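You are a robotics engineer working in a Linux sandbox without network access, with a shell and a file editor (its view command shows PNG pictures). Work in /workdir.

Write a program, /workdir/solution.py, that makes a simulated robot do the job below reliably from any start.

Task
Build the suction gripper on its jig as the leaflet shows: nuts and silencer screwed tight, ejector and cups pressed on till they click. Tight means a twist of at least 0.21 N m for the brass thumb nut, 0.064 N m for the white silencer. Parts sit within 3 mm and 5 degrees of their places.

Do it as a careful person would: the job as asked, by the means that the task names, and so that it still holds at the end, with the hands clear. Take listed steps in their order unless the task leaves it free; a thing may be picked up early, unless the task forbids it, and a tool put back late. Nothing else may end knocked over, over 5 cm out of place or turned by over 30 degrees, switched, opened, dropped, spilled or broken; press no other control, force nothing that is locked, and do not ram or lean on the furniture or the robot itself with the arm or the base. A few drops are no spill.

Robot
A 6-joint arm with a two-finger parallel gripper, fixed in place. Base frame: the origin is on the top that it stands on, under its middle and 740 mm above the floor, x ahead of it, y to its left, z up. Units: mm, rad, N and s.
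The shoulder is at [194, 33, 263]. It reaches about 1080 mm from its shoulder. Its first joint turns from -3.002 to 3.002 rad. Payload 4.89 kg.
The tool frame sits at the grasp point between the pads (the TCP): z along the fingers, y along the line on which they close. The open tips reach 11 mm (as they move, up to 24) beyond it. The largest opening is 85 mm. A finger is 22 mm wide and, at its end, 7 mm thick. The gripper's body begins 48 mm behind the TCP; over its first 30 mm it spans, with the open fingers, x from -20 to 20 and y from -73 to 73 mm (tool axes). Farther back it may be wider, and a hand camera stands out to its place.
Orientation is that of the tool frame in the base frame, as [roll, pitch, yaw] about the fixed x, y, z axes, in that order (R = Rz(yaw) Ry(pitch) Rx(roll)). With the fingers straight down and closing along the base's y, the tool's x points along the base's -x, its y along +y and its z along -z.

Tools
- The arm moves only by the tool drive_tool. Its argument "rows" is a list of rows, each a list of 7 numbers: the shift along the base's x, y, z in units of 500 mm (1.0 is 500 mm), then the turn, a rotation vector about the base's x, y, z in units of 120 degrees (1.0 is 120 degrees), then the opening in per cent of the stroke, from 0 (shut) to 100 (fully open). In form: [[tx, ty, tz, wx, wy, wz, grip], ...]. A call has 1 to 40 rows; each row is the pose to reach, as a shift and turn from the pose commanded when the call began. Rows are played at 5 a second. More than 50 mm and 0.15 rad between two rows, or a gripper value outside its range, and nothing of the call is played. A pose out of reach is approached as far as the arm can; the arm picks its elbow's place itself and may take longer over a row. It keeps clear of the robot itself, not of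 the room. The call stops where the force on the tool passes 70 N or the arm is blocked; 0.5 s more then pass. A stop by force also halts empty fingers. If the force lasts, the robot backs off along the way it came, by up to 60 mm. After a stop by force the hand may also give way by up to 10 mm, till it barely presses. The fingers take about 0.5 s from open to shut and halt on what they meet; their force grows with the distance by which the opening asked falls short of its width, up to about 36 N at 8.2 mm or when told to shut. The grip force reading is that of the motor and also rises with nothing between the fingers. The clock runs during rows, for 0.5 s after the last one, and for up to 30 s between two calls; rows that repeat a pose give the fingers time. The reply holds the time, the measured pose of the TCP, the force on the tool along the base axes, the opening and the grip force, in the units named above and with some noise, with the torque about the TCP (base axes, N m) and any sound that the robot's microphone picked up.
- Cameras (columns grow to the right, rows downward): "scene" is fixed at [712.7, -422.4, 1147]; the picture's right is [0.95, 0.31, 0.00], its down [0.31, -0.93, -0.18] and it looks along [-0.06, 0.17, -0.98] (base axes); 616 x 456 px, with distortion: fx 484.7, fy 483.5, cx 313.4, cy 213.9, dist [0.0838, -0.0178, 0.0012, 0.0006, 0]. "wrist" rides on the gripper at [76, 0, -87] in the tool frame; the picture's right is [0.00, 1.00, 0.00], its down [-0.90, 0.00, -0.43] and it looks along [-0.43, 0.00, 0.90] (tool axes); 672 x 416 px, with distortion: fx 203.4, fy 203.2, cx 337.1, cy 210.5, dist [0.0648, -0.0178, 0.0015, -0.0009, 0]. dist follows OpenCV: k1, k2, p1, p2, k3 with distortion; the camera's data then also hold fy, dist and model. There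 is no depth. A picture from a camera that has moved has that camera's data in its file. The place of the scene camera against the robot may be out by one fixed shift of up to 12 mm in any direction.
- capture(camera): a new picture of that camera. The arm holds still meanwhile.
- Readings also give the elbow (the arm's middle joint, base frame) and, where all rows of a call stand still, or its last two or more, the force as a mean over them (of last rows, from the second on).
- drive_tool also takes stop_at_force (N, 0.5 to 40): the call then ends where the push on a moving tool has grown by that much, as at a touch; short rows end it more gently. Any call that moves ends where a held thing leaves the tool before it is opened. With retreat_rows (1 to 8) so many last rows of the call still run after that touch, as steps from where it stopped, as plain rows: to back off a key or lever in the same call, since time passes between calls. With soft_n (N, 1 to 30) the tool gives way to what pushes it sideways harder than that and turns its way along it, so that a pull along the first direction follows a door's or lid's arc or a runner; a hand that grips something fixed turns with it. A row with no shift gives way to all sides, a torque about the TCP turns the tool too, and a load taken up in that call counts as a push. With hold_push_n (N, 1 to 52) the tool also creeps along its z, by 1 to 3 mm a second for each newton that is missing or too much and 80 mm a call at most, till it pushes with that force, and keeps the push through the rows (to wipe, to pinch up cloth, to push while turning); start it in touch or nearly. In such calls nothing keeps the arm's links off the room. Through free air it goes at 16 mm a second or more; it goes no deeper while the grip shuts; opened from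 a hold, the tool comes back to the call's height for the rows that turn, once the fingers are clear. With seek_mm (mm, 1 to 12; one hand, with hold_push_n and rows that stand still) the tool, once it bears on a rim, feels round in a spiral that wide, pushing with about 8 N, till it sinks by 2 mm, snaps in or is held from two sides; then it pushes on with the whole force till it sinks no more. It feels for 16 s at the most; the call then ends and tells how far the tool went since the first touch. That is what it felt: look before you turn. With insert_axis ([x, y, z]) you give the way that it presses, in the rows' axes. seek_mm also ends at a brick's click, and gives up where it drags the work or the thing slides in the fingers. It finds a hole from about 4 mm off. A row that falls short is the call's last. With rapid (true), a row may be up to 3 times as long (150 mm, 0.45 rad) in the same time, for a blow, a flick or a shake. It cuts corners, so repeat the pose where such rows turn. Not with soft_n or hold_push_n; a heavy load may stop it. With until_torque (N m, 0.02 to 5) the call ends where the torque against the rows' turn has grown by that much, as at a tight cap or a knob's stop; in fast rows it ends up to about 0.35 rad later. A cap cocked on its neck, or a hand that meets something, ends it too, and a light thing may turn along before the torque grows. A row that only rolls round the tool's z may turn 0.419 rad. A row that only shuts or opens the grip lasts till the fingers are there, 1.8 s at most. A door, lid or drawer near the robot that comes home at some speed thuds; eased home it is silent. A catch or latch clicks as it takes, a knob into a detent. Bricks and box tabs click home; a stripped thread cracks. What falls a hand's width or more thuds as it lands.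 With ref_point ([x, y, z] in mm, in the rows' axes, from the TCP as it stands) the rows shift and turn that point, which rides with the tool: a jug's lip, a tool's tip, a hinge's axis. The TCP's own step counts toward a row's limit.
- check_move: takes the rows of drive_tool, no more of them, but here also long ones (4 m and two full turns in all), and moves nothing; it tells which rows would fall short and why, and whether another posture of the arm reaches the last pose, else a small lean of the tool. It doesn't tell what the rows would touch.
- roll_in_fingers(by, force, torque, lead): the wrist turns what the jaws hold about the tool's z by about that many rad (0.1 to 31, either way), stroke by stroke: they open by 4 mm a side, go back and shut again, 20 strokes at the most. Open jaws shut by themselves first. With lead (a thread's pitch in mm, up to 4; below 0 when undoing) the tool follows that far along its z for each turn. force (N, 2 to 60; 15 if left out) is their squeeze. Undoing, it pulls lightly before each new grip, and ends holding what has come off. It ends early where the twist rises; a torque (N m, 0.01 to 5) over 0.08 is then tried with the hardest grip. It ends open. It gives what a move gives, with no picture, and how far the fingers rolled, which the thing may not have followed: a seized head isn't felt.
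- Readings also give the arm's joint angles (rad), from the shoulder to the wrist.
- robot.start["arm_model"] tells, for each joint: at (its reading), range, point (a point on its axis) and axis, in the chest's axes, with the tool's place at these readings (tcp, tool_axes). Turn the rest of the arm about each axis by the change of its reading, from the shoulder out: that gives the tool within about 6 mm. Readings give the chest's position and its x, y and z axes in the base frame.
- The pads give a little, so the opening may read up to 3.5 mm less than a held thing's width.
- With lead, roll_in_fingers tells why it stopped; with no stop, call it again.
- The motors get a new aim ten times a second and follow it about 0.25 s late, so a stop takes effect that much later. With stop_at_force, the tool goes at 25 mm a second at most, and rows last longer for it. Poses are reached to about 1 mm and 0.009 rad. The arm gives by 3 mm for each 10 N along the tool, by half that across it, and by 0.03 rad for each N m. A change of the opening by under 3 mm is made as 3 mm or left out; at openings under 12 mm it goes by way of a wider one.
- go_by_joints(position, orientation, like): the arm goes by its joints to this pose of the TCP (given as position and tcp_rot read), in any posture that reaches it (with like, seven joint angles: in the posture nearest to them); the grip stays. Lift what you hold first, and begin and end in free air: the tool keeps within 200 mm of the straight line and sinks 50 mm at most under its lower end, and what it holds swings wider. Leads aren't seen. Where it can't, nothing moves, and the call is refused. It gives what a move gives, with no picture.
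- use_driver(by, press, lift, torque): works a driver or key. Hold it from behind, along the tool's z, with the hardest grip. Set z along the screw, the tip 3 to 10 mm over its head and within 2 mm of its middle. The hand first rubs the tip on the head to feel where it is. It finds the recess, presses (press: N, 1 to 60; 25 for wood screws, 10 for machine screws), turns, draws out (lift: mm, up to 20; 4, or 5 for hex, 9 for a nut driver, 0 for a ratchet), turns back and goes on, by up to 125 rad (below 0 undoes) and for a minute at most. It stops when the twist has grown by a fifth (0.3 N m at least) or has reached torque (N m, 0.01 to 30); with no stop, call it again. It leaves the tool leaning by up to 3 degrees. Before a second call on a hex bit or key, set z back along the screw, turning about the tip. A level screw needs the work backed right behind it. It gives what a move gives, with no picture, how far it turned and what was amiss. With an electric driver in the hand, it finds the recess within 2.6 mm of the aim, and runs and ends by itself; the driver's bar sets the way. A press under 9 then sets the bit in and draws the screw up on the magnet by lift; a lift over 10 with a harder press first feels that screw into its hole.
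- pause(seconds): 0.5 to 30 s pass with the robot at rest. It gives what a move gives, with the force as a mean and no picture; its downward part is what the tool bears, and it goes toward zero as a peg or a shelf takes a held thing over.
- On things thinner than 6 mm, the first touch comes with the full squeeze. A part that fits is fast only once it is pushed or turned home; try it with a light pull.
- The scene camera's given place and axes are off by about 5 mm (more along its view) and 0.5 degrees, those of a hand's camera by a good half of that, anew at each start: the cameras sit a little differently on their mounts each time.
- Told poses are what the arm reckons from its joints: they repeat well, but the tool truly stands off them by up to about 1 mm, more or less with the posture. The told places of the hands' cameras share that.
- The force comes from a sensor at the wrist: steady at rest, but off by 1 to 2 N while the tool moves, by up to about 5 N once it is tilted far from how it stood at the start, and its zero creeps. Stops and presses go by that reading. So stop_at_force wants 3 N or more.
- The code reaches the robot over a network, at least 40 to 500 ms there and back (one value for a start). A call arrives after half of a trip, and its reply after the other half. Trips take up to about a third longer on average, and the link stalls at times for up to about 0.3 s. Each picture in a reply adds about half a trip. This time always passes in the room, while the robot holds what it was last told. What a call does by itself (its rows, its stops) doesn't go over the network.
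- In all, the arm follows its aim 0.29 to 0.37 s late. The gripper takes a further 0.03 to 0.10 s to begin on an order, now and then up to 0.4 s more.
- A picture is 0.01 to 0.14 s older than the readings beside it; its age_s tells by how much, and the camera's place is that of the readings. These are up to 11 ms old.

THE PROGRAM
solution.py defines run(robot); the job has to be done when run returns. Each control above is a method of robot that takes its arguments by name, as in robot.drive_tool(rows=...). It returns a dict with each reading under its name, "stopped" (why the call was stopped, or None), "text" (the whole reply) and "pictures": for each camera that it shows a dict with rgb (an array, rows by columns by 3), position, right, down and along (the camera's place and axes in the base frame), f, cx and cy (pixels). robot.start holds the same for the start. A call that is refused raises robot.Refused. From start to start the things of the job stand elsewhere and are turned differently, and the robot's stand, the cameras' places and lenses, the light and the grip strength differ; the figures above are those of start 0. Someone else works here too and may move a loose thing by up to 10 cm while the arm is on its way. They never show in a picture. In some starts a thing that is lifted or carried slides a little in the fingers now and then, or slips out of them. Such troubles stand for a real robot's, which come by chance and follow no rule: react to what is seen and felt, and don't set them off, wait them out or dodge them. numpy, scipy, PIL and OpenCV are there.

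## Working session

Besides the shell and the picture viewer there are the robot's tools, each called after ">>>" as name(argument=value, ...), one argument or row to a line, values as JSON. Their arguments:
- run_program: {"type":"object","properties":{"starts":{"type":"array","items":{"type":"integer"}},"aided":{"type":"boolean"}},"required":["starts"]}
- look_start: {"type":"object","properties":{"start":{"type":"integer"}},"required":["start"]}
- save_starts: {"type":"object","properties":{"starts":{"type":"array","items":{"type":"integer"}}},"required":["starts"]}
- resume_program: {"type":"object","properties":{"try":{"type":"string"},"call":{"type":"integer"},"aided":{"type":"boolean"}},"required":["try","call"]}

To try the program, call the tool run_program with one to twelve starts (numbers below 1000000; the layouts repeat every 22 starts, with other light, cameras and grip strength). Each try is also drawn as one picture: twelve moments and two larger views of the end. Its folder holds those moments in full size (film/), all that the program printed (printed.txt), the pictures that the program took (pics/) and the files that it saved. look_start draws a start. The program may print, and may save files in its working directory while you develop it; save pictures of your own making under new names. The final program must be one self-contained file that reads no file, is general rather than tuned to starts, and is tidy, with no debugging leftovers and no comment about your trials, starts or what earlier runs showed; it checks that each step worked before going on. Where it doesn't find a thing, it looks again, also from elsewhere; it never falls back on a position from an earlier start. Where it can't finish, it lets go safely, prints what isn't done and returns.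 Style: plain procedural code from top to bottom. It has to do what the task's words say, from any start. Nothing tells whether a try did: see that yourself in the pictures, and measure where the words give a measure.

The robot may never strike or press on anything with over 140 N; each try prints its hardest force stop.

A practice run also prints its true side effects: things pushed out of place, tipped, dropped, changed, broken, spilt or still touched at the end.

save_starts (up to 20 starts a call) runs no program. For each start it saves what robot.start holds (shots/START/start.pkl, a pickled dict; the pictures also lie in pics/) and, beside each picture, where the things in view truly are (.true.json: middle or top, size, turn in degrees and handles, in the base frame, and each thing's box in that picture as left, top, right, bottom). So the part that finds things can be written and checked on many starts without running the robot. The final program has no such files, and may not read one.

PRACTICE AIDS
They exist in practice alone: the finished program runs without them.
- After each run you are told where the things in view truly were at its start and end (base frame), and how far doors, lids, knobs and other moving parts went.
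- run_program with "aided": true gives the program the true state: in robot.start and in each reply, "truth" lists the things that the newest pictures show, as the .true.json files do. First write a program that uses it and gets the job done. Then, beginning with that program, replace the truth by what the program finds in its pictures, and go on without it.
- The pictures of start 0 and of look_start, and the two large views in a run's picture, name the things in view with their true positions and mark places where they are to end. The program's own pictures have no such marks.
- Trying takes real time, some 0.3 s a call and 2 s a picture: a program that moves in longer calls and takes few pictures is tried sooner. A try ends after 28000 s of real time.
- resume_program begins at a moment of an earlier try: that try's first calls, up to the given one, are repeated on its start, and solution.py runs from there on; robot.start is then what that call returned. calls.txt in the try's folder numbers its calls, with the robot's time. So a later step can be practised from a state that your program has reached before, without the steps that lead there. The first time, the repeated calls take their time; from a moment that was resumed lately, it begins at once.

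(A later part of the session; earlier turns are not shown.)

```bash
cd /workdir && cat src/d_parts.py src/e_grip.py
```

```text
# ---------------------------------------------------------------- finding the parts

BODIES = {kind: [shape(boxes=SHAPES[kind]['boxes'][:1], step=4)['points']] for kind in ('spine', 'rail', 'ejector')}
BODIES.update({kind: [shape(rounds=SHAPES[kind]['rounds'][a:b], step=3)['points'] for a, b in pieces] for kind, pieces in (
    ('nut', [(1, 2)]), ('silencer', [(0, 1), (1, 3)]), ('sleeve', [(0, 1)]), ('cup', [(0, 1), (1, 4)]))})
TILTS = {'nut': (0.3, 0.81, 1.57, 2.85, np.pi), 'silencer': (np.pi / 2, np.pi), 'sleeve': (0.4, np.pi / 2),
         'cup': (0.45, 0.94, 1.57, 2.2, 2.65, np.pi)}
CELL = 2.5
LEDGES = (40, 56, 70)  # the tops of the jig's blocks, the spine and the rails


def body_points(kind):
    """Points around the bulging pieces of a part that have its own colour."""
    return np.concatenate(BODIES[kind])


def middle_of(thing):
    return apply(thing['pose'], SHAPES[thing['kind']]['middle'])


def floor_under(points):
    """The height of the bench, the jig's plate or the board under each point."""
    floor = np.zeros(points.shape[:-1])
    for form, pose in fixtures():
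        _, _, _, top, half_x, half_y = form['boxes'][0]
        floor[(np.abs(apply(inverse(pose), points)[..., :2]) < (half_x, half_y)).all(-1)] = top
    return floor


def on_jig(place, margin):
    return (np.abs(apply(inverse(W['jig']), np.r_[place[:2], 0])[:2]) < JIG['half'][:2] + margin).all()


def lowest(kind, pose):
    return apply(pose, SHAPES[kind]['points'])[:, 2].min()


def resting(kind, place, axes, ledge=0):
    """The part's pose with these axes and its middle over the place, lowered until it touches or is down to the ledge."""
    pose = frame(np.r_[place[:2], 0], axes) @ frame(-SHAPES[kind]['middle'])
    points = apply(pose, SHAPES[kind]['points'][::3])
    return shifted(pose, (np.maximum(floor_under(points), ledge) - points[:, 2]).max() * UP)


def colour_match(kind, pose, views, level=True):
    """How much better the colour suits the part inside its outline than around it, how well the part is seen,
    and the shift, level or not, that would centre it on the patch of colour."""
    total, weight, pull, stiff = 0.0, 0.0, np.zeros(3), np.diag([0.02, 0.02, 1e6 if level else 0.03])
    points = apply(pose, body_points(kind))
    middle, splits = points.mean(0), np.cumsum([len(piece) for piece in BODIES[kind]])[:-1]
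    for view in views:
        pixels = project(view, np.concatenate([points, [middle], middle + np.eye(3)]))
        pixels, rates, framed = pixels[:-4], pixels[-3:] - pixels[-4], in_picture(view, pixels).mean()
        if pixels.min() < -90 or framed < 0.3:
            continue
        size = view['focal'][0] / np.linalg.norm(camera(view)[:3, 3] - middle)
        rim = 2 + int(4 * size)
        (left, top), (right, bottom) = np.maximum(pixels.min(0) - rim - 1, 0).astype(int), (pixels.max(0) + rim + 2).astype(int)
        colour, sight = layers(view)[kind][top:bottom, left:right], view['sight'][top:bottom, left:right]
        mask = np.zeros(colour.shape, np.uint8)
        for piece in np.split(pixels - (left, top), splits):
            cv2.fillConvexPoly(mask, cv2.convexHull(np.int32(8 * piece)), 1, cv2.LINE_8, 3)
        inside = mask * sight
        around = (cv2.dilate(mask, cv2.getStructuringElement(cv2.MORPH_ELLIPSE, (2 * rim + 1,) * 2)) - mask) * sight
        share = (inside.sum() / (mask.sum() + 1) * framed) ** 2 * size * -unit(middle - camera(view)[:3, 3])[2]
        total += share * ((colour * inside).sum() / (inside.sum() + 1) - (colour * around).sum() / (around.sum() + 1))
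        weight += share
        patch, own = cv2.moments(colour * (inside + around)), cv2.moments(inside)
        if min(patch['m00'], own['m00']) > 3:
            off = [patch[m] / patch['m00'] - own[m] / own['m00'] for m in ('m10', 'm01')]
            pull, stiff = pull + share * rates @ off / size ** 2, stiff + share * rates @ rates.T / size ** 2
    return total / (weight + 0.05), weight, np.clip(np.linalg.solve(stiff, pull), -8, 8)


def colour_spots(kind, views, centre, reach, ledge):
    """Places (x, y, yaw) near the centre where a patch of the part's size and colour is seen from above."""
    body = body_points(kind)
    half, height = np.ptp(body, axis=0)[:2] / 2, 0.6 * body[:, 2].max()
    x, y = [np.arange(-r - half[0], r + half[0], CELL) for r in reach]
    grid = apply(centre, np.stack(np.broadcast_arrays(x, y[:, None], 0.0), -1))
    grid[..., 2] = np.maximum(floor_under(grid), ledge) + height
    total, weight = np.zeros(grid.shape[:2]), np.full(grid.shape[:2], 0.02)
    for view in views:
        pixels = project(view, grid)
        seen = in_picture(view, pixels) * sample(view['sight'], pixels) * (200 / np.linalg.norm(grid - camera(view)[:3, 3], axis=2)) ** 2
        total, weight = total + seen * sample(layers(view)[kind], pixels), weight + seen
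    span = np.arange(-np.ceil(np.hypot(*half) / CELL) - 5, np.ceil(np.hypot(*half) / CELL) + 6) * CELL
    yaws, answers = np.arange(0, np.pi, np.pi if kind in ROUND else 7 / half[0]), []
    for yaw in yaws:
        spun = (span + 1j * span[:, None]) * np.exp(-1j * yaw)
        out = abs(spun) - half[0] if kind in ROUND else np.maximum(abs(spun.real) - half[0], abs(spun.imag) - half[1])
        inside, around = out < 0, (out > 3) & (out < 11)
        answers.append(cv2.filter2D(np.float32(total / weight), -1, np.float32(inside / inside.sum() - around / around.sum())))
    best, spots = np.max(answers, 0), []
    while best.max() > 0.17 and len(spots) < 16:
        at = np.unravel_index(np.argmax(best), best.shape)
        spots.append((*grid[at][:2], yaw_of(centre) + yaws[np.argmax([a[at] for a in answers])]))
        best[np.linalg.norm(grid - grid[at], axis=2) < 1.6 * half[1]] = 0
    return spots


def ways_to_lie(kind, yaw):
    """Groups of axes that the part may rest with, one group for each tilt, the upright one first."""
    if kind in ROUND:
        return [[np.eye(3)]] + [[turn(t * heading(h)) for h in np.arange(0, 6.2, 0.39 if t < 3 else 7)] for t in TILTS[kind]]
    rolls = [(0, 0, 0), (np.pi / 2, 0, 0), (-np.pi / 2, 0, 0)] + (kind == 'ejector') * [(np.pi, 0, 0)]
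    return [[turn(yaw * UP) @ turn(roll)] for roll in rolls]


def rated(kind, pose, share, views, bonus=1.0):
    colour = colour_match(kind, pose, views)[0]
    return {'kind': kind, 'pose': pose, 'score': bonus * max(colour, 0) * share ** 0.6, 'colour': colour, 'share': share,
            'placed': False, 'high': False}


def centred(kind, pose, views, ledge):
    """The pose shifted onto its patch of colour: resting on what is under it or, with no ledge, as high as the views say."""
    for _ in range(2 * (SHAPES[kind]['half'].max() < 50)):
        pose = shifted(pose, colour_match(kind, pose, views, ledge is not None)[2])
        pose = pose if ledge is None else resting(kind, apply(pose, SHAPES[kind]['middle']), pose[:3, :3], ledge)
    return pose


def by_colour(kind, poses, views):
    return sorted(poses, key=lambda pose: -colour_match(kind, pose, views)[0])


def guesses(kind, spot, views, ledge, level):
    """Poses at the spot that suit the colours: the upright one first, then the best of the other ways to lie."""
    middle, tried, bound = SHAPES[kind]['middle'], [], ledge if level else None
    for group in ways_to_lie(kind, spot[2]):
        place = apply(centred(kind, resting(kind, spot, group[0], ledge), views, bound), middle)
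        poses = [resting(kind, place, axes, ledge) if level else frame(place, axes) @ frame(-middle) for axes in group]
        poses = by_colour(kind, poses, views)[:4] if level else poses
        tried += by_colour(kind, [centred(kind, pose, views, bound) for pose in poses], views)[:2]
        if colour_match(kind, tried[0], views)[0] < 0.1:
            break
    return tried[:1] + by_colour(kind, tried[1:], views)[:5]


def slopes(thing, views):
    """The poses that suit the colours best where a long part leans on something with one end."""
    pose, middle = thing['pose'], middle_of(thing)
    across = unit(np.cross(pose[:3, 0], UP))
    poses = [shifted(turned(pose, pitch * across, middle), rise * UP) for pitch, rise in product(np.arange(-7, 8) * 0.07, range(-21, 22, 7))]
    return by_colour(thing['kind'], poses, views)[:8]


def identify(kind, spot, views, others, ledge):
    """The likeliest pose of a part of this kind at the spot, as a thing with a score."""
    form, upright, things = SHAPES[kind], resting(kind, spot, turn(spot[2] * UP), ledge), []
    views = sorted(views, key=lambda view: -colour_match(kind, upright, [view])[1])[:3]
    for pose in guesses(kind, spot, views, ledge, level=True):
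        pose, _ = fit(form, pose, views, LYING, others, (3, 2, 2, 1.3))
        pose, share = fit(form, resting(kind, apply(pose, form['middle']), pose[:3, :3], ledge), views, LYING, others, (1, 0.8))
        things.append(rated(kind, pose, share, views, 1.0 if things else 1.06 if kind in ROUND else 1.15))
    best = max(things, key=lambda t: t['score'])
    if form['half'][0] > 50 and best['score'] > 0.15:
        slid = [fit(form, best['pose'] @ frame((x, 0, 0)), views, LYING, others, FINE) for x in range(-18, 19, 4)]
        best = max(best, rated(kind, *max(slid, key=lambda found: found[1]), views, 1.15), key=lambda t: t['score'])
    second_sight = sorted([0] + [colour_match(kind, best['pose'], [view])[1] for view in views])[-2]
    if second_sight < 0.3 or best['score'] < 0.1:
        return best
    starts, dice = [best['pose']], np.random.default_rng(0)
    if second_sight > 0.45 and best['share'] < 0.6:
        starts += slopes(best, views) if form['half'][0] > 50 else guesses(kind, (*middle_of(best)[:2], spot[2]), views, ledge, level=False)
    for attempt in range(30):
        if attempt == len(starts):
            if best['share'] > 0.6:
                break
            spin = np.pi * UP if attempt % 6 == 1 else dice.normal(0, 0.3, 3) * (1 if second_sight > 0.45 else UP)
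            starts.append(shifted(turned(best['pose'], spin, middle_of(best)), dice.normal(0, 3.5, 3) * (1, 1, 0)))
        pose, share = fit(form, starts[attempt], views, LOOSE if second_sight > 0.45 else LYING, others, (3, 2, 2) + FINE)
        if (borne(kind, pose, others) if ledge else (kind not in ROUND or tilt_of(pose) > 0.12) and abs(lowest(kind, pose) - 5) < 8):
            best = max(best, rated(kind, pose, share, views, 0.92), key=lambda t: t['score'])
    return best


def borne(kind, pose, others):
    """Whether the part would touch one of the others at this pose, and not be sunk in any."""
    sunk = min(gap(apply(pose, SHAPES[kind]['points']), others),
               *(gap(apply(place, form['points']), [(SHAPES[kind], pose)]) for form, place in others))
    return -4.5 < sunk < 3


def scan(views, centre, reach, astray=None):
    """Finds the loose parts within reach (x, y) of a pose anew. What the views do not show is kept as it was.

    The kind that has gone astray is also looked for on top of the jig and of what is built.
    """
    fixed = [(form, pose) for form, pose in room() if not any(pose is t['pose'] for t in loose())]
    held = [] if W['held'] is None else [W['held']['kind']]
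    placed, found, new = [t for t in W['things'] if t['placed']], [], []

    def within(place):
        return (np.abs(apply(inverse(centre), np.r_[place[:2], 0])[:2]) < reach).all()

    for ledge in LEDGES * bool(astray and on_jig(centre[:3, 3], max(reach))) + (0,):
        for view in views:
            view['sight'] = clear_sight(view, fixed + [(SHAPES[kind], view['tool'] @ W['in_hand']) for kind in held], max(ledge + 1, 11))
        for kind in [astray] if ledge else [kind for kind in COUNTS if sum(t['kind'] == kind for t in placed) < COUNTS[kind]]:
            for spot in colour_spots(kind, views, centre, reach, ledge):
                taken = [(SHAPES[t['kind']], t['pose']) for t in found if t['score'] > 0.3 and t['kind'] not in ROUND]
                if within(spot) and (on_jig(spot, 20) if ledge else gap(np.array([[*spot[:2], 8]]), taken) > 3):
                    thing = dict(identify(kind, spot, views, fixed, ledge), high=ledge > 0)
                    if not ledge or thing['score'] > 0.25 and borne(kind, thing['pose'], fixed):
                        found.append(thing)
    kept = [t for t in W['things'] if t['placed'] or t is W['held'] or not within(middle_of(t))
            or (t['kind'] != astray if t['high'] else colour_match(t['kind'], t['pose'], views)[1] < 0.3)]
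    for thing in sorted(found, key=lambda t: -t['score']):
        if thing['score'] > 0.15 and not any(overlap(thing, other) for other in new + placed):
            new.append(thing)
    W['things'] = [t for t in kept if t['placed'] or t is W['held'] or not any(overlap(t, other) for other in new)] + new


def loose(kind=None):
    return [t for t in W['things'] if not t['placed'] and t is not W['held'] and kind in (None, t['kind'])]


def overlap(one, other):
    """Whether two things would fill much of the same space."""
    for a, b in ((one, other), (other, one)):
        core = SHAPES[a['kind']]['middle'] + 0.6 * (body_points(a['kind'])[::4] - SHAPES[a['kind']]['middle'])
        if (distance(SHAPES[b['kind']], apply(inverse(b['pose']) @ a['pose'], core)) < 0).mean() > 0.15:
            return True
    return np.linalg.norm(middle_of(one) - middle_of(other)) < 14
# ---------------------------------------------------------------- choosing grips

GRIPS = {  # width between the pads, height of the gripped point on the part's axis, its depth behind the finger tips
    'spine': (44, 8, 4.5), 'rail': (30, 7, 0.5), 'ejector': (30, 13, 6), 'nut': (29.5, 10.5, 6),
    'silencer': (22, 21, 8), 'sleeve': (21, 11, 6), 'cup': (40, 24, 10)}
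HOVER = 50.0


def pinches(kind, pose):
    """Ways to close on a part, as (cost, point, direction, width). Only those that cost nothing suit its final place."""
    width, height, _ = GRIPS[kind]
    point, axis, half = apply(pose, (0, 0, height)), pose[:3, 2], SHAPES[kind]['half']
    if kind not in ROUND:
        ways = [(abs(x) * half[0] / 8, point + x * half[0] * pose[:3, 0], direction, size) for x in (0, -0.25, 0.25, -0.5, 0.5)
                for direction, size in ((pose[:3, 1], width), (axis, 2 * height))] + [(3, point, pose[:3, 0], 2 * half[0])]
    elif abs(axis[2]) > 0.93:
        ways = [(0, point, unit(np.cross(axis, heading(yaw))), width) for yaw in np.arange(36) * np.pi / 36]
    else:
        across, ways = unit(np.cross(axis, UP)), []
        for skew, shift in product(np.arange(-4, 5) * 0.17, (0, -5, 5)):
            side, end = turn(skew * UP) @ across, turn(skew * UP) @ axis
            ways += [(25 * abs(skew) + abs(shift), point + shift * axis, side, width),
                     (25 * abs(skew) + abs(shift) + 5, apply(pose, SHAPES[kind]['middle']) + shift * across, end, 2 * half[2])]
    return [way for way in ways if way[3] < 70 and abs(way[2][2]) < 0.4]


def squared(kind, in_hand):
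    """The part's pose in the hand once the pads have squared and centred it."""
    y = in_hand[1, :3]
    face = unit(y * (1, 1, 0)) if kind in ROUND and abs(y[2]) < 0.7 else np.sign(y) * (abs(y) == abs(y).max())
    middle = apply(in_hand, SHAPES[kind]['middle'] if kind in ROUND else GRIPS[kind][1] * UP)
    return shifted(turned(in_hand, swing(in_hand[:3, :3] @ face, (0, 1, 0)), middle), (0, -middle[1], 0))


def hand_gap(tool, opening, others):
    """The room that the hand has at this pose and on its way straight down to it, up to 6 mm."""
    hand, least = hand_shape(opening), 6.0
    others = [(form, pose) for form, pose in others if np.linalg.norm(pose[:3, 3] - tool[:3, 3]) < 250 + 2 * form['half'].max()]
    for at in (shifted(tool, rise * UP) for rise in (0, 20, 40)):
        least = gap(apply(at, hand['points']), others, enough=least)
        for form, pose in others:
            if least < 0:
                return least
            least = gap(apply(pose, form['points'][::4]), [(hand, at)], enough=least)
    return least


def tightness(tool, width, opening, thing, later=False):
    """0 where the arm and the hand have ample room to take or leave the thing at this pose, endless where they have none.

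    Later means with the finished gripper on the jig.
    """
    others = room(thing) + later * [(GRIPPER, W['jig'])]
    reach = min(arm_gap(tool, others), arm_gap(shifted(tool, HOVER * UP), others))
    if reach < 4 or apply(tool, hand_shape(width)['points'])[:, 2].min() < 1:
        return np.inf
    space = hand_gap(tool, opening, room())
    if space > 0.5:
        space = min(space, hand_gap(tool, width, others))
    return 6 - space + max(0, 20 - reach) / 5 + 8 * max(0, 2 - space) if space > 0.5 else np.inf


def wrist_cost(tool):
    """Small for poses that are near the present one and well inside the range of the wrist and the elbow."""
    q, here = joints_for(tool), joints_for(W['aim'])
    if not in_range(q):
        return np.inf
    strain = max(0, abs(q[5]) - 2.2) + 4 * max(0, q[2] - 2.4) + 4 * max(0, abs(q[4] - np.pi / 2) - 0.6)
    return strain + (0 if here is None else 0.1 * abs(q[5] - here[5]))


def best_rest(kind, pose, tool, width):
    """How the part is best set down from this grip, as (cost, axes): upright, turned part of the way, or as it lies."""
    tilt, options = tilt_of(pose), [(np.inf, None)]
    part_way = (tilt - np.pi / 2, tilt - 1.8) if tilt > 2 else () if kind in ROUND else (0.75,)
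    about = tool[:3, 1] if kind in ROUND else pose[:3, 0]
    for spin in [swing(pose[:3, 2], UP), np.zeros(3)] + [side * angle * about for angle in part_way for side in BOTH]:
        rest = frame(axes=turn(spin) @ pose[:3, :3])
        hand = shifted(rest, -lowest(kind, rest) * UP) @ inverse(pose) @ tool
        if apply(hand, hand_shape(width)['points'])[:, 2].min() > 1.2:
            lean = angle_between(hand[:3, 2], -UP)
            options.append((20 * tilt_of(rest) + 5 * lean ** 2 + 100 * max(0, lean - 1.1), rest[:3, :3]))
    return min(options, key=lambda option: option[0])


def best_grip(thing, final, later=False):
    """The best (tool pose, width, opening) for taking the part, or None.

    A final grip is upright and centred, as fitting the part needs it; any other serves to set it down elsewhere.
    """
    kind, pose, options = thing['kind'], thing['pose'], []
    floor = lowest(kind, pose)
    for cost, point, direction, width in pinches(kind, pose):
        if final and (cost or tilt_of(pose) > 0.12):
            continue
        for side, lean, share in product(BOTH, *(([0], [1]) if final else (np.arange(-6, 7) * 0.2, (1, 0.5, 0.2)))):
            y = side * direction
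            z = turn(lean * y) @ unit(y[2] * y - UP)
            axes = np.stack([np.cross(y, z), y, z], 1)
            depth = share * min(GRIPS[kind][2], (point[2] - floor - 2 - 11 * abs(axes[2, 0])) / -z[2])
            tool = frame(point - z * (tip_reach(width) - depth), axes)
            total = cost + wrist_cost(tool) + 5 * lean ** 2 + 2 / share
            if depth > 0 and total < np.inf:
                total += 0 if final else best_rest(kind, pose, tool, width)[0]
                total += 5 * sum(np.linalg.norm((miss - tool)[:3] * (1, 1, 1, 0.02)) < 0.5 for miss in W['misses'])
                options += [(total + extra, (tool, width, width + spare)) for extra, spare in ((0, 12), (1, 6), (1, 18))]
    return cheapest(options, lambda grip: tightness(*grip, thing, later), lambda grip: later or within_reach(grip[0], grip[2]))


def put_cost(pose, thing, in_hand, width):
    """How awkward it is to bring the part, held like this, to the pose; endless where it can't be done."""
    tool = pose @ inverse(in_hand)
    cost = wrist_cost(tool)
    return cost + tightness(tool, width, width + 10, thing) if cost < np.inf else cost


def onward_cost(kind, rest):
    """How awkward it will be to take the part on from this pose, to fit it or to stand it up."""
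    if tilt_of(rest) < 0.12:
        return 0 if best_grip({'kind': kind, 'pose': rest}, final=True, later=True) else np.inf
    lying = kind in ROUND and tilt_of(rest) < 2
    yaw, lean = np.arctan2(*rest[1::-1, 2]) if lying else yaw_of(rest), lying * tilt_of(rest) / 2
    tools = [frame(apply(rest, SHAPES[kind]['middle']) + 20 * UP, tool_axes(yaw + k * np.pi, (2 * k - 1) * lean)) for k in (0, 1)]
    return 2 * min(tightness(tool, GRIPS[kind][0], GRIPS[kind][0] + 12, None, later=True) for tool in tools)


def free_rest(thing, tool, in_hand, width):
    """A pose for the part on a free spot of the bench, as nearly upright as this grip allows, or None."""
    kind, pose, others = thing['kind'], tool @ in_hand, room(thing)
    _, axes = best_rest(kind, pose, tool, width)
    axes = pose[:3, :3] if axes is None else axes
    spaces = [gap(spot[None] + 5 * UP, others, enough=90.0) for spot in W['spots']]
    rests = [resting(kind, (1e4, 0), turn(yaw * UP) @ axes) for yaw in np.arange(12) * np.pi / 6]
    options = [(np.linalg.norm(spot - pose[:3, 3]) / 100 - space / 8, shifted(rest, spot - (1e4, 0, 0)))
               for spot, space in zip(W['spots'], spaces) if space > 25 for rest in rests]

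    def hindrance(rest):
        cost = put_cost(rest, thing, in_hand, width) if gap(apply(rest, SHAPES[kind]['points'][::5]), others) > 18 else np.inf
        return cost + onward_cost(kind, rest) if cost < np.inf else cost

    for _ in range(4):
        rest = cheapest(options, hindrance, lambda rest: within_reach(rest @ inverse(in_hand), width + 10))
        if rest is None or route(shifted(tool, HOVER * UP), shifted(rest @ inverse(in_hand), HOVER * UP), width):
            return rest
        options = [(cost, other) for cost, other in options if np.linalg.norm(other[:3, 3] - rest[:3, 3]) > 60]
    return None


def best_seat(kind, goal, thing, in_hand, width):
    """Of the ways that the part may sit at the goal, the one that the hand brings it to best."""
    seats = [(0, goal @ flat(0, 0, 0, yaw)) for yaw in np.arange(0, 6.2, np.pi / 12 if kind in ROUND else np.pi)]
    seat = cheapest(seats, lambda pose: put_cost(pose, thing, in_hand, width))
    if seat is None:
        raise NoRoom(f"the hand does not get to the {kind}'s place")
    return seat
```

```bash
cd /workdir && sed -n 1,300p src/f_handle.py
```

```text
# ---------------------------------------------------------------- looking around

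def look_around(place, distance, count):
    views = []
    for _ in range(count):
        views.append(look_at(place, distance, views))
    return views


def find_bench():
    """Finds the jig, the leaflet and the board, and with the jig the true seat of the hand camera."""
    scene = make_view(W['robot'].capture(camera='scene')['pictures']['scene'])
    W['tone'] = np.log(np.median(scene['image'], (0, 1)) + 10)
    W['jig'], score = find_jig([scene])
    if score < 0.5:
        raise Trouble('the jig is not to be seen')
    note_bench_tone([scene])
    sightings = [find_leaflet([scene])]
    travel(raised(W['aim'], 400), 85)
    high = look_at(W['jig'][:3, 3], 540)
    note_bench_tone([high])
    W['jig'], _ = search([high], jig_marks(13), W['jig'], (40, 40, 0.2), (10, 10, 0.07))
    W['board'], _ = find_board([high])
    W['leaflet'], _ = max(sightings + [find_leaflet([high])], key=lambda found: found[1])
    if (inverse(W['jig']) @ W['board'])[0, 3] < 0:
        W['jig'] = W['jig'] @ flat(0, 0, 0, np.pi)
    views = [high] + look_around(apply(W['jig'], (0, 0, 35)), 230, 3)
    if not calibrate(views):
        raise Trouble('the views of the jig do not agree')
    note_bench_tone(views[1:])
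    fit_leaflet(views)
    return views


def fit_leaflet(views):
    face, share = fit(LEAFLET, W['leaflet'] @ LEAFLET_LEAN, views, LYING, spreads=(8, 6) + COARSE)
    if share > 0.35:
        W['leaflet'] = face @ inverse(LEAFLET_LEAN)
    return share > 0.35


def survey(distance, views=(), astray=None):
    """Looks over the whole bench for the board and the loose parts."""
    views, step = list(views), 0.8 * distance
    for row, y in enumerate(np.arange(-140, 141, 0.7 * distance)):
        for x in np.arange(-290, 560, step)[::1 - 2 * (row % 2)]:
            try:
                views.append(look_at(apply(W['jig'], (x, y, 0)), distance))
            except NoRoom:
                continue
    board, _ = find_board(views)
    W['board'], _ = max((fit(BOARD, board @ flat(0, 0, 0, yaw), views, LYING) for yaw in (0, np.pi)), key=lambda found: found[1])
    scan(views, W['jig'] @ flat(50, 0), (620, 330), astray)
    known = [middle_of(t) for t in loose() if t['score'] > 0.4]
    footprints = fixtures() + [(LEAFLET_FOOT, W['leaflet']), (STAND, np.eye(4))]
    known += [point for form, pose in footprints for point in apply(pose, form['points'][form['points'][:, 2] < 1])]
    hull = cv2.convexHull(np.float32(known)[:, :2].copy())
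    grid = apply(W['jig'], [(x, y, 0) for x in range(-450, 600, 30) for y in range(-300, 301, 30)])
    W['spots'] += [spot for spot in grid if cv2.pointPolygonTest(hull, spot[:2], False) >= 0]


def inspect(thing):
    """Looks closely at a part. Gives it as it truly lies, or None, after a wider look, if it is not there."""
    place, astray = middle_of(thing), thing['kind'] if thing['high'] else None
    doubt = min(0.15, 0.08 * sum(np.linalg.norm(miss[:3, 3] - place) < 45 for miss in W['misses']))
    views = look_around(place, 190, 1)
    for least in (0.4, 0.3, 0.18 + doubt):
        views.append(look_at(place, 190, views))
        scan(views, flat(*place[:2]), (70, 70), astray)
        found = [t for t in loose(thing['kind']) if np.linalg.norm(middle_of(t) - place) < 60]
        nearest = min(found, key=lambda t: np.linalg.norm(middle_of(t) - place) / t['score'] ** 2, default=None)
        if nearest is None:
            break
        if nearest['score'] > least:
            return nearest
    W['things'] = [t for t in W['things'] if t is not thing]
    scan(look_around(place, 300, 2), flat(*place[:2]), (170, 170), astray)
    return None


def locate(kind):
    """A loose part of this kind, freshly seen from near by."""
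    for distance in (None, 330, 240):
        if distance:
            survey(distance, astray=kind)
        for _ in range(3):
            thing = loose(kind) and inspect(max(loose(kind), key=lambda t: t['score']))
            if thing:
                return thing
    raise Missing(f'no loose {kind} is to be found')


def colour_at(kind, pose, view, others):
    view['sight'] = clear_sight(view, others, apply(pose, body_points(kind))[:, 2].mean())
    return colour_match(kind, pose, [view])[0]


# ---------------------------------------------------------------- picking up and setting down

def grasp(thing, tool, width, opening):
    kind, others = thing['kind'], scenery(thing)
    W['misses'].append(tool)
    travel(shifted(tool, HOVER * UP), opening)
    view = look()
    freedom = STANDING if kind in ROUND and abs(thing['pose'][2, 2]) > 0.93 else LYING
    pose, share = fit(SHAPES[kind], thing['pose'], [view], freedom, others)
    if share < 0.25 or colour_at(kind, pose, view, others) < 0.1 or np.linalg.norm(pose[:3, 3] - thing['pose'][:3, 3]) > 6:
        raise Trouble(f'the {kind} is not where it was')
    tool, thing['pose'] = pose @ inverse(thing['pose']) @ tool, pose
    settle(shifted(tool, 20 * UP))
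    lift(-20, 5, stop_at_force=6)
    if W['tool'][2, 3] > tool[2, 3] + 3:
        raise Trouble(f'the fingers met something above the {kind}')
    set_grip(0)
    if not holding() or not (0.45 * width if kind == 'cup' else width - 7) < W['opening'] < width + 3:
        raise Trouble(f'the fingers did not close on the {kind}')
    W.update(held=thing, handled=thing, in_hand=squared(kind, inverse(W['tool']) @ pose), width=width, pinched=W['opening'])


def pick(thing, tool, width, opening):
    grasp(thing, tool, width, opening)
    lift(HOVER)
    W['misses'].pop()


def measure_in_hand(view):
    """Sees how the part sits in the fingers: much as it was gripped, slid along them, or slid and swivelled a long way."""
    form, tool = SHAPES[W['held']['kind']], W['tool']
    fits = []
    for doubt, (x, z, swivel), spreads in ((0, (1, 0.05, 0.002), FINE), (0.06, (0.05, 8, 0.002), COARSE), (0.13, (8, 8, 0.3), (6, 5) + COARSE)):
        pose, share = fit(form, tool @ W['in_hand'], [view], (x, 0.1, z, 0.002, swivel, 0.002), spreads=spreads, axes=tool[:3, :3])
        change = inverse(tool @ W['in_hand']) @ pose
        slight = swivel > 0.1 and np.linalg.norm(change[:3, 3]) < 5 and tilt_of(change) < 0.1
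        fits.append((share - doubt - 0.12 * slight, pose))
    W['in_hand'] = inverse(tool) @ max(fits, key=lambda found: found[0])[1]


def ease_off():
    """Lifts until the tool presses no harder than it did in free air."""
    for _ in range(5):
        push = W['reply']['force'][2] - W['free'][2]
        if push < 2.5:
            break
        lift(0.28 * push)


def let_go():
    thing, W['held'] = W['held'], None
    thing['pose'] = W['tool'] @ W['in_hand']
    set_grip(W['width'] + 10)


def set_aside():
    """Sets the held part down on a free spot of the bench or, for want of one, back where it was."""
    thing, kind = W['held'], W['held']['kind']
    spot = free_rest(thing, shifted(W['aim'], -HOVER * UP), W['in_hand'], W['width'])
    rest = thing['pose'] if spot is None else spot
    travel(shifted(rest @ inverse(W['in_hand']), HOVER * UP))
    measure_in_hand(look())
    tool = rest @ inverse(W['in_hand'])
    settle(shifted(tool, 30 * UP))
    lift(-22, 5, stop_at_force=5) or lift(-14, 1.5, stop_at_force=3.5)
    if spot is not None and W['tool'][2, 3] > tool[2, 3] + 6 and 'baulked' not in thing:
        W['spots'], thing['baulked'] = [place for place in W['spots'] if np.linalg.norm(place[:2] - rest[:2, 3]) > 70], True
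        raise Trouble(f'something lies where the {kind} was to go')
    ease_off()
    let_go()
    W['handled'], thing['high'] = None, thing['high'] and spot is None
    lift(HOVER)


def grip_to_move(thing):
    """A grip by which the part can be set down on a free spot, or None."""
    grip = best_grip(thing, final=False)
    if grip and free_rest(thing, grip[0], squared(thing['kind'], inverse(grip[0]) @ thing['pose']), grip[1]) is None:
        W['misses'].append(grip[0])
        return None
    return grip


def move_aside(thing):
    grip = grip_to_move(thing)
    if grip is None:
        raise NoRoom(f"there is no room to move the {thing['kind']}")
    pick(thing, *grip)
    set_aside()


# ---------------------------------------------------------------- the leaflet

def leaflet_hold(path):
    """The tool's pose on the leaflet's top edge, in the leaflet's frame, that the arm can follow the path with, or None."""
    others = scenery() + [(STAND, np.eye(4))]

    def hindrance(hold):
        gaps = [arm_gap(pose @ hold @ frame(-back * UP), others + [(LEAFLET_ROOM, pose @ LEAFLET_LEAN)]) for pose in path for back in (0, 70)]
        return 0 if min(gaps) > 10 else np.inf

    holds = [LEAFLET_LEAN @ frame((x, 2, 296), turn(np.pi * heading(yaw))) for x in (0, -30, 30) for yaw in (0, np.pi / 2)]
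    return cheapest([(abs(hold[0, 3]) / 10 + wrist_cost(path[0] @ hold), hold) for hold in holds], hindrance)


def carry_leaflet(goal):
    """Takes the leaflet by its top edge and stands it at the goal."""
    views = look_around(apply(W['leaflet'] @ LEAFLET_LEAN, (0, 0, 200)), 380, 2)
    if not fit_leaflet(views):
        W['leaflet'], _ = find_leaflet(views)
        raise Trouble('the leaflet is not where it was')
    start = W['leaflet']
    path = [shifted(pose, 8 * UP) for pose in [start] + straight(start, goal, 20.0)]
    hold = leaflet_hold(path)
    if hold is None:
        raise Trouble('the leaflet is out of reach')
    travel(start @ hold @ frame(-70 * UP), 50)
    try:
        if move(start @ hold, 10, stop_at_force=5):
            raise Trouble('the fingers met the leaflet too early')
        W['free'] = np.array(W['reply']['force'])
        set_grip(0)
        if not drive([pose @ hold for pose in path]):
            move(shifted(goal @ hold, -3 * UP), 1.5, stop_at_force=4)
            ease_off()
        W['leaflet'] = flat(*(W['tool'] @ inverse(hold))[:2, 3], 0, yaw_of(W['tool'] @ inverse(hold)))
    finally:
        set_grip(50)
        move(W['aim'] @ frame(-70 * UP), 20)
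    if not fit_leaflet(look_around(apply(W['leaflet'] @ LEAFLET_LEAN, (0, 0, 200)), 380, 1)):
        raise Trouble('the leaflet did not come along')
    return np.linalg.norm(W['leaflet'][:2, 3] - goal[:2, 3]) < 15


def leaflet_in_way():
    """Whether the arm would meet the leaflet over a corner of the jig or over one of the parts."""
    corners = [(apply(W['jig'], (95 * s, 80 * t, 70)), 4) for s, t in product(BOTH, BOTH)]
    for place, needed in corners + [(middle_of(t), -15) for t in loose() if t['score'] > 0.3]:
        inward = np.arctan2(*(SHOULDER - place)[1::-1])
        tools = [frame(place + 20 * UP, tool_axes(inward, lean)) for lean in sorted(np.arange(-4, 5) * 0.2, key=abs)]
        tools = [tool for tool in tools if in_range(joints_for(tool))]
        if tools and arm_gap(tools[0], [(LEAFLET_ROOM, W['leaflet'] @ LEAFLET_LEAN)]) < needed:
            return True
    return False


def make_room():
    """Moves the leaflet along the bench, away from the arm, as far as the bench is bare. Says whether it had anywhere to go."""
    home, along = W['leaflet'], W['jig'][:3, 0]
    view = look_at(apply(home, (380, 90, 0)), 380)
    sight, by = clear_sight(view, room()), 0
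    while by < 320:
        strip = apply(home, [(210, y, 0) for y in range(0, 200, 8)]) + (by + 30) * along
        pixels = project(view, strip)[None]
        taken = sample(sight, pixels) * in_picture(view, pixels) * (1 - sample(layers(view)['bench'], pixels))
        if taken.sum() > 4 or gap(strip + 5 * UP, scenery()) < 10 or leaflet_hold([home, shifted(home, (by + 30) * along)]) is None:
            break
        by += 10
    if by >= 40:
        W['leaflet_home'] = home
        until_done(carry_leaflet, shifted(home, by * along))
    return by >= 40


# ---------------------------------------------------------------- fitting the parts

FITS = {  # the height above its place at which a part meets the rim, and how far it then sinks freely
    'spine': (10, 10), 'rail': (23, 23), 'nut': (9.2, 1.6), 'ejector': (10, 9),
    'silencer': (8, 3), 'sleeve': (31.5, 31.5), 'cup': (9, 8)}
PRESSED = ('ejector', 'cup')
THREADS = {'nut': (1.25, 7.5, 0.4), 'silencer': (0.9, 2.7, 0.15)}  # pitch, length, and a torque well above what counts as tight


def feel_in(kind, seat):
    """Taps the held part around its place, the likeliest spot first, until it sinks in. The seat is the tool's.

    The first tap is made beside the place, to feel how high the rim is.
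    """
    rim, sink = FITS[kind]
    span = np.arange(-4.5, 4.6, 0.25)
    spots = np.stack(np.meshgrid(span, span), -1)
    odds = (1 + (spots ** 2).sum(-1) / 1.8) ** -2
    move(shifted(seat, 6 * seat[:3, 1] + (rim + 8) * UP), stop_at_force=6) or lift(-12, 1.5, stop_at_force=3.5)
    if W['tool'][2, 3] - seat[2, 3] > rim + 6:
        raise Trouble(f'the {kind} meets something above its place')
    level = W['tool'][2, 3] if W['tool'][2, 3] - seat[2, 3] > rim - 3 else seat[2, 3] + rim
    for tap in range(26):
        spot = spots.reshape(-1, 2)[np.argmax(cv2.GaussianBlur(odds, (0, 0), 1.9))]
        out, above = shifted(W['aim'], (level + 2.5 - W['aim'][2, 3]) * UP), shifted(seat, np.r_[spot, level + 2.5 - seat[2, 3]])
        down = straight(above, shifted(above, -(sink + 5) * UP), 1.5)
        drive(straight(W['aim'], out, 4.0) + [out, above, above] + down, stop_at_force=3.5)
        if 1.5 < level - W['tool'][2, 3] < sink - 1:
            lift(down[-1][2, 3] - W['aim'][2, 3], 2.0, stop_at_force=10)
        elif kind == 'cup' and level - W['tool'][2, 3] < 1.5 and tap % 8 == 0:
            drive([W['aim']] * 3, hold_push_n=10, seek_mm=3.5)
            W['aim'] = W['tool']
        sunk, off = level - W['tool'][2, 3], np.linalg.norm(spots - W['tool'][:2, 3] + seat[:2, 3], axis=-1)
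        if sunk > max(0.6 * sink, sink - 2.2):
            return
        odds *= (1 - 0.85 * np.exp(-(off / 0.6) ** 4)) * np.where((sunk > 3) & (off > 2.2), 0.1, 1)
    raise Trouble(f'the {kind} does not go in')
```

```bash
cd /workdir && sed -n 301,540p src/f_handle.py; cat devfoot.py; cat xs.py
```

```text
def press(kind, clicks):
    """Pushes down, giving way to the sides, until one more click has been heard."""
    lift(-16, 1.2, stop_at_force=28)
    for _ in range(9):
        force = W['reply']['force'] - W['free']
        if W['heard'].count('snap') == clicks and force[2] < 40:
            move(shifted(W['aim'], 0.2 * force * (1, 1, 0) - 2 * UP))
    ease_off()
    if W['heard'].count('snap') == clicks:
        raise Trouble(f'the {kind} did not click')


def press_again(thing):
    """Pushes a part that may have come unlatched home again, with the finger tips on its top."""
    opening = 36 if thing['kind'] == 'ejector' else 0
    top = apply(thing['pose'], (0, 0, 2 * SHAPES[thing['kind']]['half'][2] + tip_reach(opening) + 15))
    tools = [frame(top, tool_axes(yaw_of(thing['pose']) + side * np.pi / 2)) for side in BOTH]
    travel(shifted(min(tools, key=wrist_cost), HOVER * UP), opening)
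    lift(-HOVER)
    lift(-30, 1.5, stop_at_force=28)
    lift(HOVER)
    return True


def roll(by, **options):
    reply = note_reply(W['robot'].roll_in_fingers(by=by, **options))
    W['aim'], W['grip'] = W['tool'], W['opening']
    return abs(reply.get('fingers rolled', 0)), 'rose to the torque' in (reply['stopped'] or '')


def screw(thing, pose):
    """Turns the held part in until the twist has twice risen to its torque. One that jams early is taken off again.

    The first turn is made without letting go, so that the thread has caught before the fingers open.
    """
    (pitch, length, torque), stops = THREADS[thing['kind']], 0
    depth = max(0.0, length + pose[2, 3] - (W['tool'] @ W['in_hand'])[2, 3] - 1)
    steps = int(np.clip((JOINT_HIGH[5] - W['reply']['joint angles'][-1]) / 0.14, 1, 9))
    drive([W['aim'] @ flat(0, 0, 0, 0.14 * (k + 1)) for k in range(steps)], hold_push_n=4, until_torque=torque)
    thing['pose'], W['held'] = W['tool'] @ W['in_hand'], None
    for _ in range(7):
        rolled, tight = roll(25, lead=pitch, torque=torque)
        depth, stops = depth + rolled * pitch / (2 * np.pi), stops + tight
        if stops == 2 or depth > length + 6:
            break
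    if stops == 2 and depth > 0.6 * length:
        return depth
    for _ in range(3 * (stops == 2)):
        roll(-20, lead=-pitch, torque=2 * torque)
        if holding():
            W.update(held=thing, grip=0)
            break
    raise Trouble(f"the {thing['kind']} does not screw in")


def bring_in(base, goal):
    """Brings the held part to its goal on the base, or on the jig, and sinks it in. Gives the pose that it is to have."""
    thing, kind = W['held'], W['held']['kind']
    pose = best_seat(kind, goal, thing, W['in_hand'], W['width'])
    travel(shifted(pose @ inverse(W['in_hand']), (FITS[kind][0] + 30) * UP))
    view = look()
    measure_in_hand(view)
    if abs(W['opening'] - W['pinched']) > 4 or tilt_of(W['tool'] @ W['in_hand']) > 0.3:
        raise Trouble(f'the {kind} has slid in the fingers')
    if base:
        others = scenery(base) + [(SHAPES[kind], W['tool'] @ W['in_hand'])]
        seen, share = fit(SHAPES[base['kind']], base['pose'], [view], (2, 2, 0.02, 0.0005, 0.0005, 0.02), others, (3,) + FINE)
        if share > 0.3:
            pose, base['pose'] = seen @ inverse(base['pose']) @ pose, seen
    feel_in(kind, pose @ inverse(W['in_hand']))
    return pose


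def make_fast(pose, clicks):
    """Presses, screws or just leaves the held part where it has sunk in, and sees that it stays there."""
    thing, kind = W['held'], W['held']['kind']
    if kind in PRESSED:
        press(kind, clicks)
    ease_off()
    if kind in THREADS:
        screw(thing, pose)
    else:
        let_go()
    lift(HOVER)
    view, others = look(), scenery(thing)
    seen, _ = fit(SHAPES[kind], pose, [view], (2, 2, 0.02, 0.0005, 0.0005, 0.02), others, FINE)
    if colour_at(kind, seen, view, others) < 0.08 and colour_at(kind, pose, look_at(pose[:3, 3], 190, [view]), others) < 0.08:
        raise Trouble(f'the {kind} is not in its place')
    W['handled'] = None
    thing.update(pose=seen, placed=True)
    return thing


def left_at(kind, goal):
    """A part that the hand has lost right over its goal, sunk in or still on the rim, or None."""
    form, views = SHAPES[kind], look_around(apply(goal, SHAPES[kind]['middle']), 190, 2)
    others = fixtures() + [(SHAPES[t['kind']], t['pose']) for t in W['things'] if t['placed']]
    for view in views:
        view['sight'] = clear_sight(view, others, goal[2, 3] + form['half'][2])
    fits = [fit(form, shifted(goal, rise * UP), views, (1, 1, 2, 0.002, 0.002, 0.01), others, FINE) for rise in np.arange(0, FITS[kind][0] + 2, 3)]
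    thing = dict(max((rated(kind, *found, views) for found in fits), key=lambda t: t['score']), high=True)
    if thing['score'] < 0.2 or thing['share'] < 0.4:
        return None
    W['things'] = [t for t in W['things'] if t['placed'] or not overlap(t, thing)] + [thing]
    return thing


# ---------------------------------------------------------------- the job

def recover(trouble):
    """Gets the hand free and empty after a step that failed, looks for a part that was lost, and makes room if that was lacking."""
    if not holding():
        W['held'] = None
    if W['held'] is None:
        W['things'] = [t for t in W['things'] if t is not W['handled']]
        set_grip(max(W['grip'], W['opening'], W['width'] + 6))
    place = W['tool'][:3, 3] * (1, 1, 0)
    if gap(apply(W['tool'], hand_points(W['opening'])), room(), enough=20.0) < 20 or W['tool'][2, 3] < 70 or on_jig(place, 0):
        lift(HOVER, 10)
    if W['held'] is not None:
        set_aside()
    elif W['handled'] is not None:
        scan(look_around(place, 280, 3), flat(*place[:2]), (220, 220), W['handled']['kind'])
        W['handled'] = None
    if isinstance(trouble, NoRoom) and 'leaflet' in W and 'leaflet_home' not in W and W['spots']:
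        make_room()


def until_done(step, *arguments):
    """Repeats a step, recovering from what goes wrong in it, until it gives a result."""
    trouble, failures = None, 0
    for _ in range(40):
        try:
            if trouble is not None:
                recover(trouble)
            trouble = None
            result = step(*arguments)
            if result:
                return result
        except (Trouble, W['robot'].Refused) as failure:
            trouble, failures = failure, failures + (4 if isinstance(failure, Missing) else 1)
            print(f'Trying again: {trouble}.')
            if failures > 11:
                break
    raise Trouble(str(trouble or 'a step makes no headway'))


def in_the_way(thing):
    return thing['score'] > 0.25 and on_jig(middle_of(thing), 5)


def awkward(thing):
    """Whether the part lies on the jig, or can be moved now from where the growing gripper might bar the hand or the arm."""
    return in_the_way(thing) or best_grip(thing, final=thing['kind'] in ROUND, later=True) is None and grip_to_move(thing) is not None


def lay_out(badly_placed):
    """Stands one badly placed part in the open. True once there is none left that is worth another try."""
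    for thing in sorted(loose(), key=lambda t: -t['score']):
        if thing['score'] > 0.2 and sum(np.linalg.norm(middle_of(thing) - place) < 20 for place in W['cleared']) < 3 and badly_placed(thing):
            W['cleared'].append(middle_of(thing))
            thing = inspect(thing)
            if thing and badly_placed(thing):
                move_aside(thing)
            return False
    return True


def mount(kind, base, offset):
    """Fits a part of this kind and gives it back. Gives nothing where a part first had to be set elsewhere."""
    goal, (rim, sink) = (base['pose'] if base else W['jig']) @ offset, FITS[kind]
    thing = left_at(kind, goal) if W['begun'] is offset else None
    sunk = thing is not None and thing['pose'][2, 3] < goal[2, 3] + rim - sink + 3
    if sunk and kind not in PRESSED and kind not in THREADS:
        thing.update(pose=shifted(thing['pose'], (goal[2, 3] - thing['pose'][2, 3]) * UP), placed=True)
        return thing
    if thing is None:
        if not lay_out(in_the_way):
            return None
        width, height, depth = GRIPS[kind]
        best_seat(kind, goal, None, inverse(frame((height + tip_reach(width) - depth) * UP, tool_axes(0))), width)
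        thing = locate(kind)
    grip, clicks = best_grip(thing, final=True), W['heard'].count('snap')
    if grip is None:
        return move_aside(thing)
    if sunk:
        grasp(thing, *grip)
        return make_fast(shifted(thing['pose'], (goal[2, 3] - thing['pose'][2, 3]) * UP), clicks)
    pick(thing, *grip)
    W['begun'] = offset
    return make_fast(bring_in(base, goal), clicks)


def build():
    survey(330, until_done(find_bench)[1:])
    if leaflet_in_way() and make_room():
        survey(330)
    until_done(lay_out, awkward)
    spine = until_done(mount, 'spine', None, flat(0, 0, 40))
    rails = [until_done(mount, 'rail', spine, flat(95 * side, 0, 16, np.pi / 2)) for side in BOTH]
    for side in BOTH:
        until_done(mount, 'nut', spine, flat(95 * side, 0, 30))
    ejector = until_done(mount, 'ejector', spine, flat(0, 0, 16))
    until_done(mount, 'silencer', ejector, flat(0, 0, 18))
    for (kind, height), rail, end in product((('sleeve', 14), ('cup', 36)), rails, BOTH):
        until_done(mount, kind, rail, flat(80 * end, 0, height))
    for thing in W['things']:
        if 'pop' in W['heard'] and thing['placed'] and thing['kind'] in PRESSED:
            until_done(press_again, thing)


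def tidy_up():
    if W['held'] is not None:
        recover(None)
    if 'leaflet_home' in W:
        until_done(carry_leaflet, W['leaflet_home'])
    travel(raised(W['aim'], 330), 85)


def run(robot):
    W.clear()
    W.update(robot=robot, eye=np.eye(4), things=[], spots=[], misses=[], cleared=[], held=None, handled=None, begun=None,
             grip=85.0, width=0.0, heard='')
    note_reply(robot.start)
    W.update(aim=W['tool'], mount=inverse(W['tool']) @ make_view(robot.start['pictures']['wrist'])['told'])
    for stage in (build, tidy_up):
        try:
            stage()
        except (Trouble, robot.Refused) as trouble:
            print(f'Giving up: {trouble}.')
    missing = {kind: count - sum(t['placed'] for t in W['things'] if t['kind'] == kind) for kind, count in COUNTS.items()}
    missing = ', '.join(f'{count} x {kind}' for kind, count in missing.items() if count)
    print(f'Not fitted: {missing}.' if missing else 'The gripper is built.')


# ================= dev harness
import pickle, time, traceback, os
np.set_printoptions(suppress=True, precision=2, linewidth=200)
def pp(T): return f"{T[:3,3].round(1)} y{np.degrees(yaw_of(T)):.1f} ax{T[:3,2].round(2)}"
_print=print; _log=[]
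def log(*a):
    if not _log: _log.append(open('log.txt','w'))
    _print(*a,file=_log[0],flush=True)
def print(*a): log('!!',*a); _print(*a)
class Spy:
    def __init__(s, robot, n=0): s.r=robot; s.n=n; s.start=robot.start; s.Refused=robot.Refused; s.truth=robot.start.get('truth'); s.clock=0
    def __getattr__(s, name):
        def call(**kw):
            r=getattr(s.r,name)(**kw); s.n+=1; s.clock=r.get('clock',s.clock)
            if name=='capture':
                s.truth=r.get('truth')
                P=dict(r['pictures'][kw['camera']]); P['tcp']=W['tool'][:3,3]; P['R']=W['tool'][:3,:3]; P['w']=W['opening']; P['truth']=s.truth; P['camera']=kw['camera']
                P['rgb']=cv2.imencode('.png',np.asarray(P['rgb'],np.uint8))[1]
                P['state']={k:v for k,v in W.items() if k in('jig','board','leaflet','eye','things','held','in_hand','tone','mount')}
                pickle.dump(P,open(f'v{s.n:04d}.pkl','wb'))
                log(f'      #{s.n} capture')
            elif name=='check_move':
                if 'every row' not in r['text']: log(f"      #{s.n} check {len(kw['rows'])}",r['text'][:150])
            elif 'position' in r:
                o={k:v for k,v in kw.items() if k!='rows'}
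                extra=[l.replace('the force on the tool changed by as much as was asked','FORCE').split('; the commanded pose')[0][:300] for l in r['text'].split('\n') if l.split(':')[0] not in('clock','position','tcp_rot','force','torque','grip_width','finger_force','joint angles','elbow','chest position','chest axes','truth','mean force',"joints allow a turn about the tool's z of")]
                log(f"      #{s.n} {name[:5]} {len(kw.get('rows',[]))} {list(o.values()) or ''} t{r['clock']} p{r['position']} F{r['force']} w{r['grip_width']}/{r['finger_force']}",*extra)
            return r
        return call
def tell(kind,pose):
    m=apply(pose,SHAPES[kind]['middle']); c=[t for t in W['robot'].truth or [] if t['name'].endswith(kind) and np.linalg.norm(t['centre']-m)<40]
    if not c: return ''
    t=min(c,key=lambda t:np.linalg.norm(t['centre']-m)); return f"err{(m-t['centre']).round(1)} T{t['tilt']}"
def desc(t): return f"{t['kind']}{middle_of(t).round().astype(int)} T{np.degrees(tilt_of(t['pose'])):.0f} {t['score']:.2f}={t['colour']:.2f}*{t['share']:.2f} {tell(t['kind'],t['pose'])}"
def wrap(name,before=None,after=None):
    f=globals()[name]
    def g(*a,**k):
        b=before and before(*a,**k)
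        if isinstance(b,str): log(b)
        r=f(*a,**k)
        if after: log(after(r,b,*a,**k))
        return r
    globals()[name]=g
def _ck(step,*a):
    if step.__name__ in('mount','lay_out'):
        S={k:v for k,v in W.items() if k!='robot'}; S['_n']=W['robot'].n; pickle.dump(S,open(f"ck_{W['robot'].n}.pkl",'wb'))
    return f"== {step.__name__} {a[0] if a and isinstance(a[0],str) else ''} call {W['robot'].n} t{W['robot'].clock} real {time.time()-_t0:.0f}"
_t0=time.time()
wrap('until_done',_ck)
wrap('scan',lambda *a:list(W['things']),lambda r,b,*a:'  scan: '+' | '.join(desc(t) for t in W['things'] if not any(t is x for x in b)))
wrap('calibrate',None,lambda r,b,v:f"  calibrate {r} {pp(W['jig'])} eye {W['eye'][:3,3]} {turn_of(W['eye'][:3,:3])*100}")
wrap('fit_leaflet',lambda v:W['leaflet'],lambda r,b,v:f"  leaflet {r} {pp(b)} -> {pp(W['leaflet'])}")
wrap('grasp',lambda t,tool,w,o:f"  pick {desc(t)} tool {pp(tool)} open {o:.0f}",lambda r,b,t,*a:f"  picked w{W['opening']} in_hand {pp(W['in_hand'])}")
wrap('measure_in_hand',lambda v:W['in_hand'],lambda r,b,v:f"  in_hand moved {(W['in_hand'][:3,3]-b[:3,3]).round(1)} {np.degrees(turn_of(W['in_hand'][:3,:3]@b[:3,:3].T)).round(1)} {tell(W['held']['kind'],W['tool']@W['in_hand'])}")
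wrap('feel_in',lambda k,seat:(W['robot'].n,log('  feel',k,pp(seat))),lambda r,b,k,seat:f"  in after {W['robot'].n-b[0]} calls at {(W['tool'][:3,3]-seat[:3,3]).round(1)}")
wrap('screw',None,lambda r,b,*a:f"  screwed {r:.1f}")
wrap('left_at',None,lambda r,b,k,g:f"  left_at {k} {r and desc(r)} {r and (inverse(g)@r['pose'])[:3,3]}")
wrap('colour_at',None,lambda r,b,k,p,*a:f"  colour {k} {r:.2f} {pp(p)} {tell(k,p)}")
wrap('let_go',lambda:f"  let go {W['held']['kind']} {pp(W['tool']@W['in_hand'])} tool ax {W['tool'][:3,2]}")
_run=run
def run(robot):
    try: _run(Spy(robot))
    except BaseException: log(traceback.format_exc()); raise
    log('real',time.time()-_t0)
def restore(robot, ck):
    S=pickle.loads(ck); n=S.pop('_n'); W.clear(); W.update(S); [W.setdefault(k,v) for k,v in dict(misses=[],cleared=[],handled=None,begun=None).items()]; [t.setdefault('high',False) for t in W['things']]; W['robot']=Spy(robot,n); note_reply(robot.start)
# dev only: lets go of parts on purpose to try the recovery
_S={}
def _slip(tag):
    log('  SABOTAGE',tag,W['held']['kind'],pp(W['tool']@W['in_hand'])); h=W['held']; W['held']=None
    set_grip(W['width']+8); lift(28); W['held']=h; W['grip']=0; drive([W['aim']]*3)
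_feel=feel_in
def feel_in(kind,seat):
    if not _S:
        r=np.random.default_rng(int(np.asarray(W['robot'].start['pictures']['scene']['rgb'],int).sum()))
        _S.update({k:r.choice(list('ABCDDE--')) for k in COUNTS}); _S['r']=r; log('  plan',{k:str(v) for k,v in _S.items() if k!='r'})
    m=_S.get(kind,'-'); _S[kind]='-'; r=_S['r']; rim=FITS[kind][0]
    if m=='A': move(shifted(seat,(rim+15)*UP)); _slip(m)
    if m=='B': move(shifted(seat,np.r_[r.normal(0,3,2),rim+3])); _slip(m)
    if m=='D': move(shifted(seat,np.r_[r.normal(0,.7,2),rim+2.5])); _slip(m)
    if m=='E': lift(15); move(shifted(W['aim'],np.r_[(W['jig'][:2,3]-W['aim'][:2,3])*r.uniform(0,.5)+r.normal(0,20,2),0])); _slip(m)
    _feel(kind,seat)
    if m=='C': _slip(m)
```

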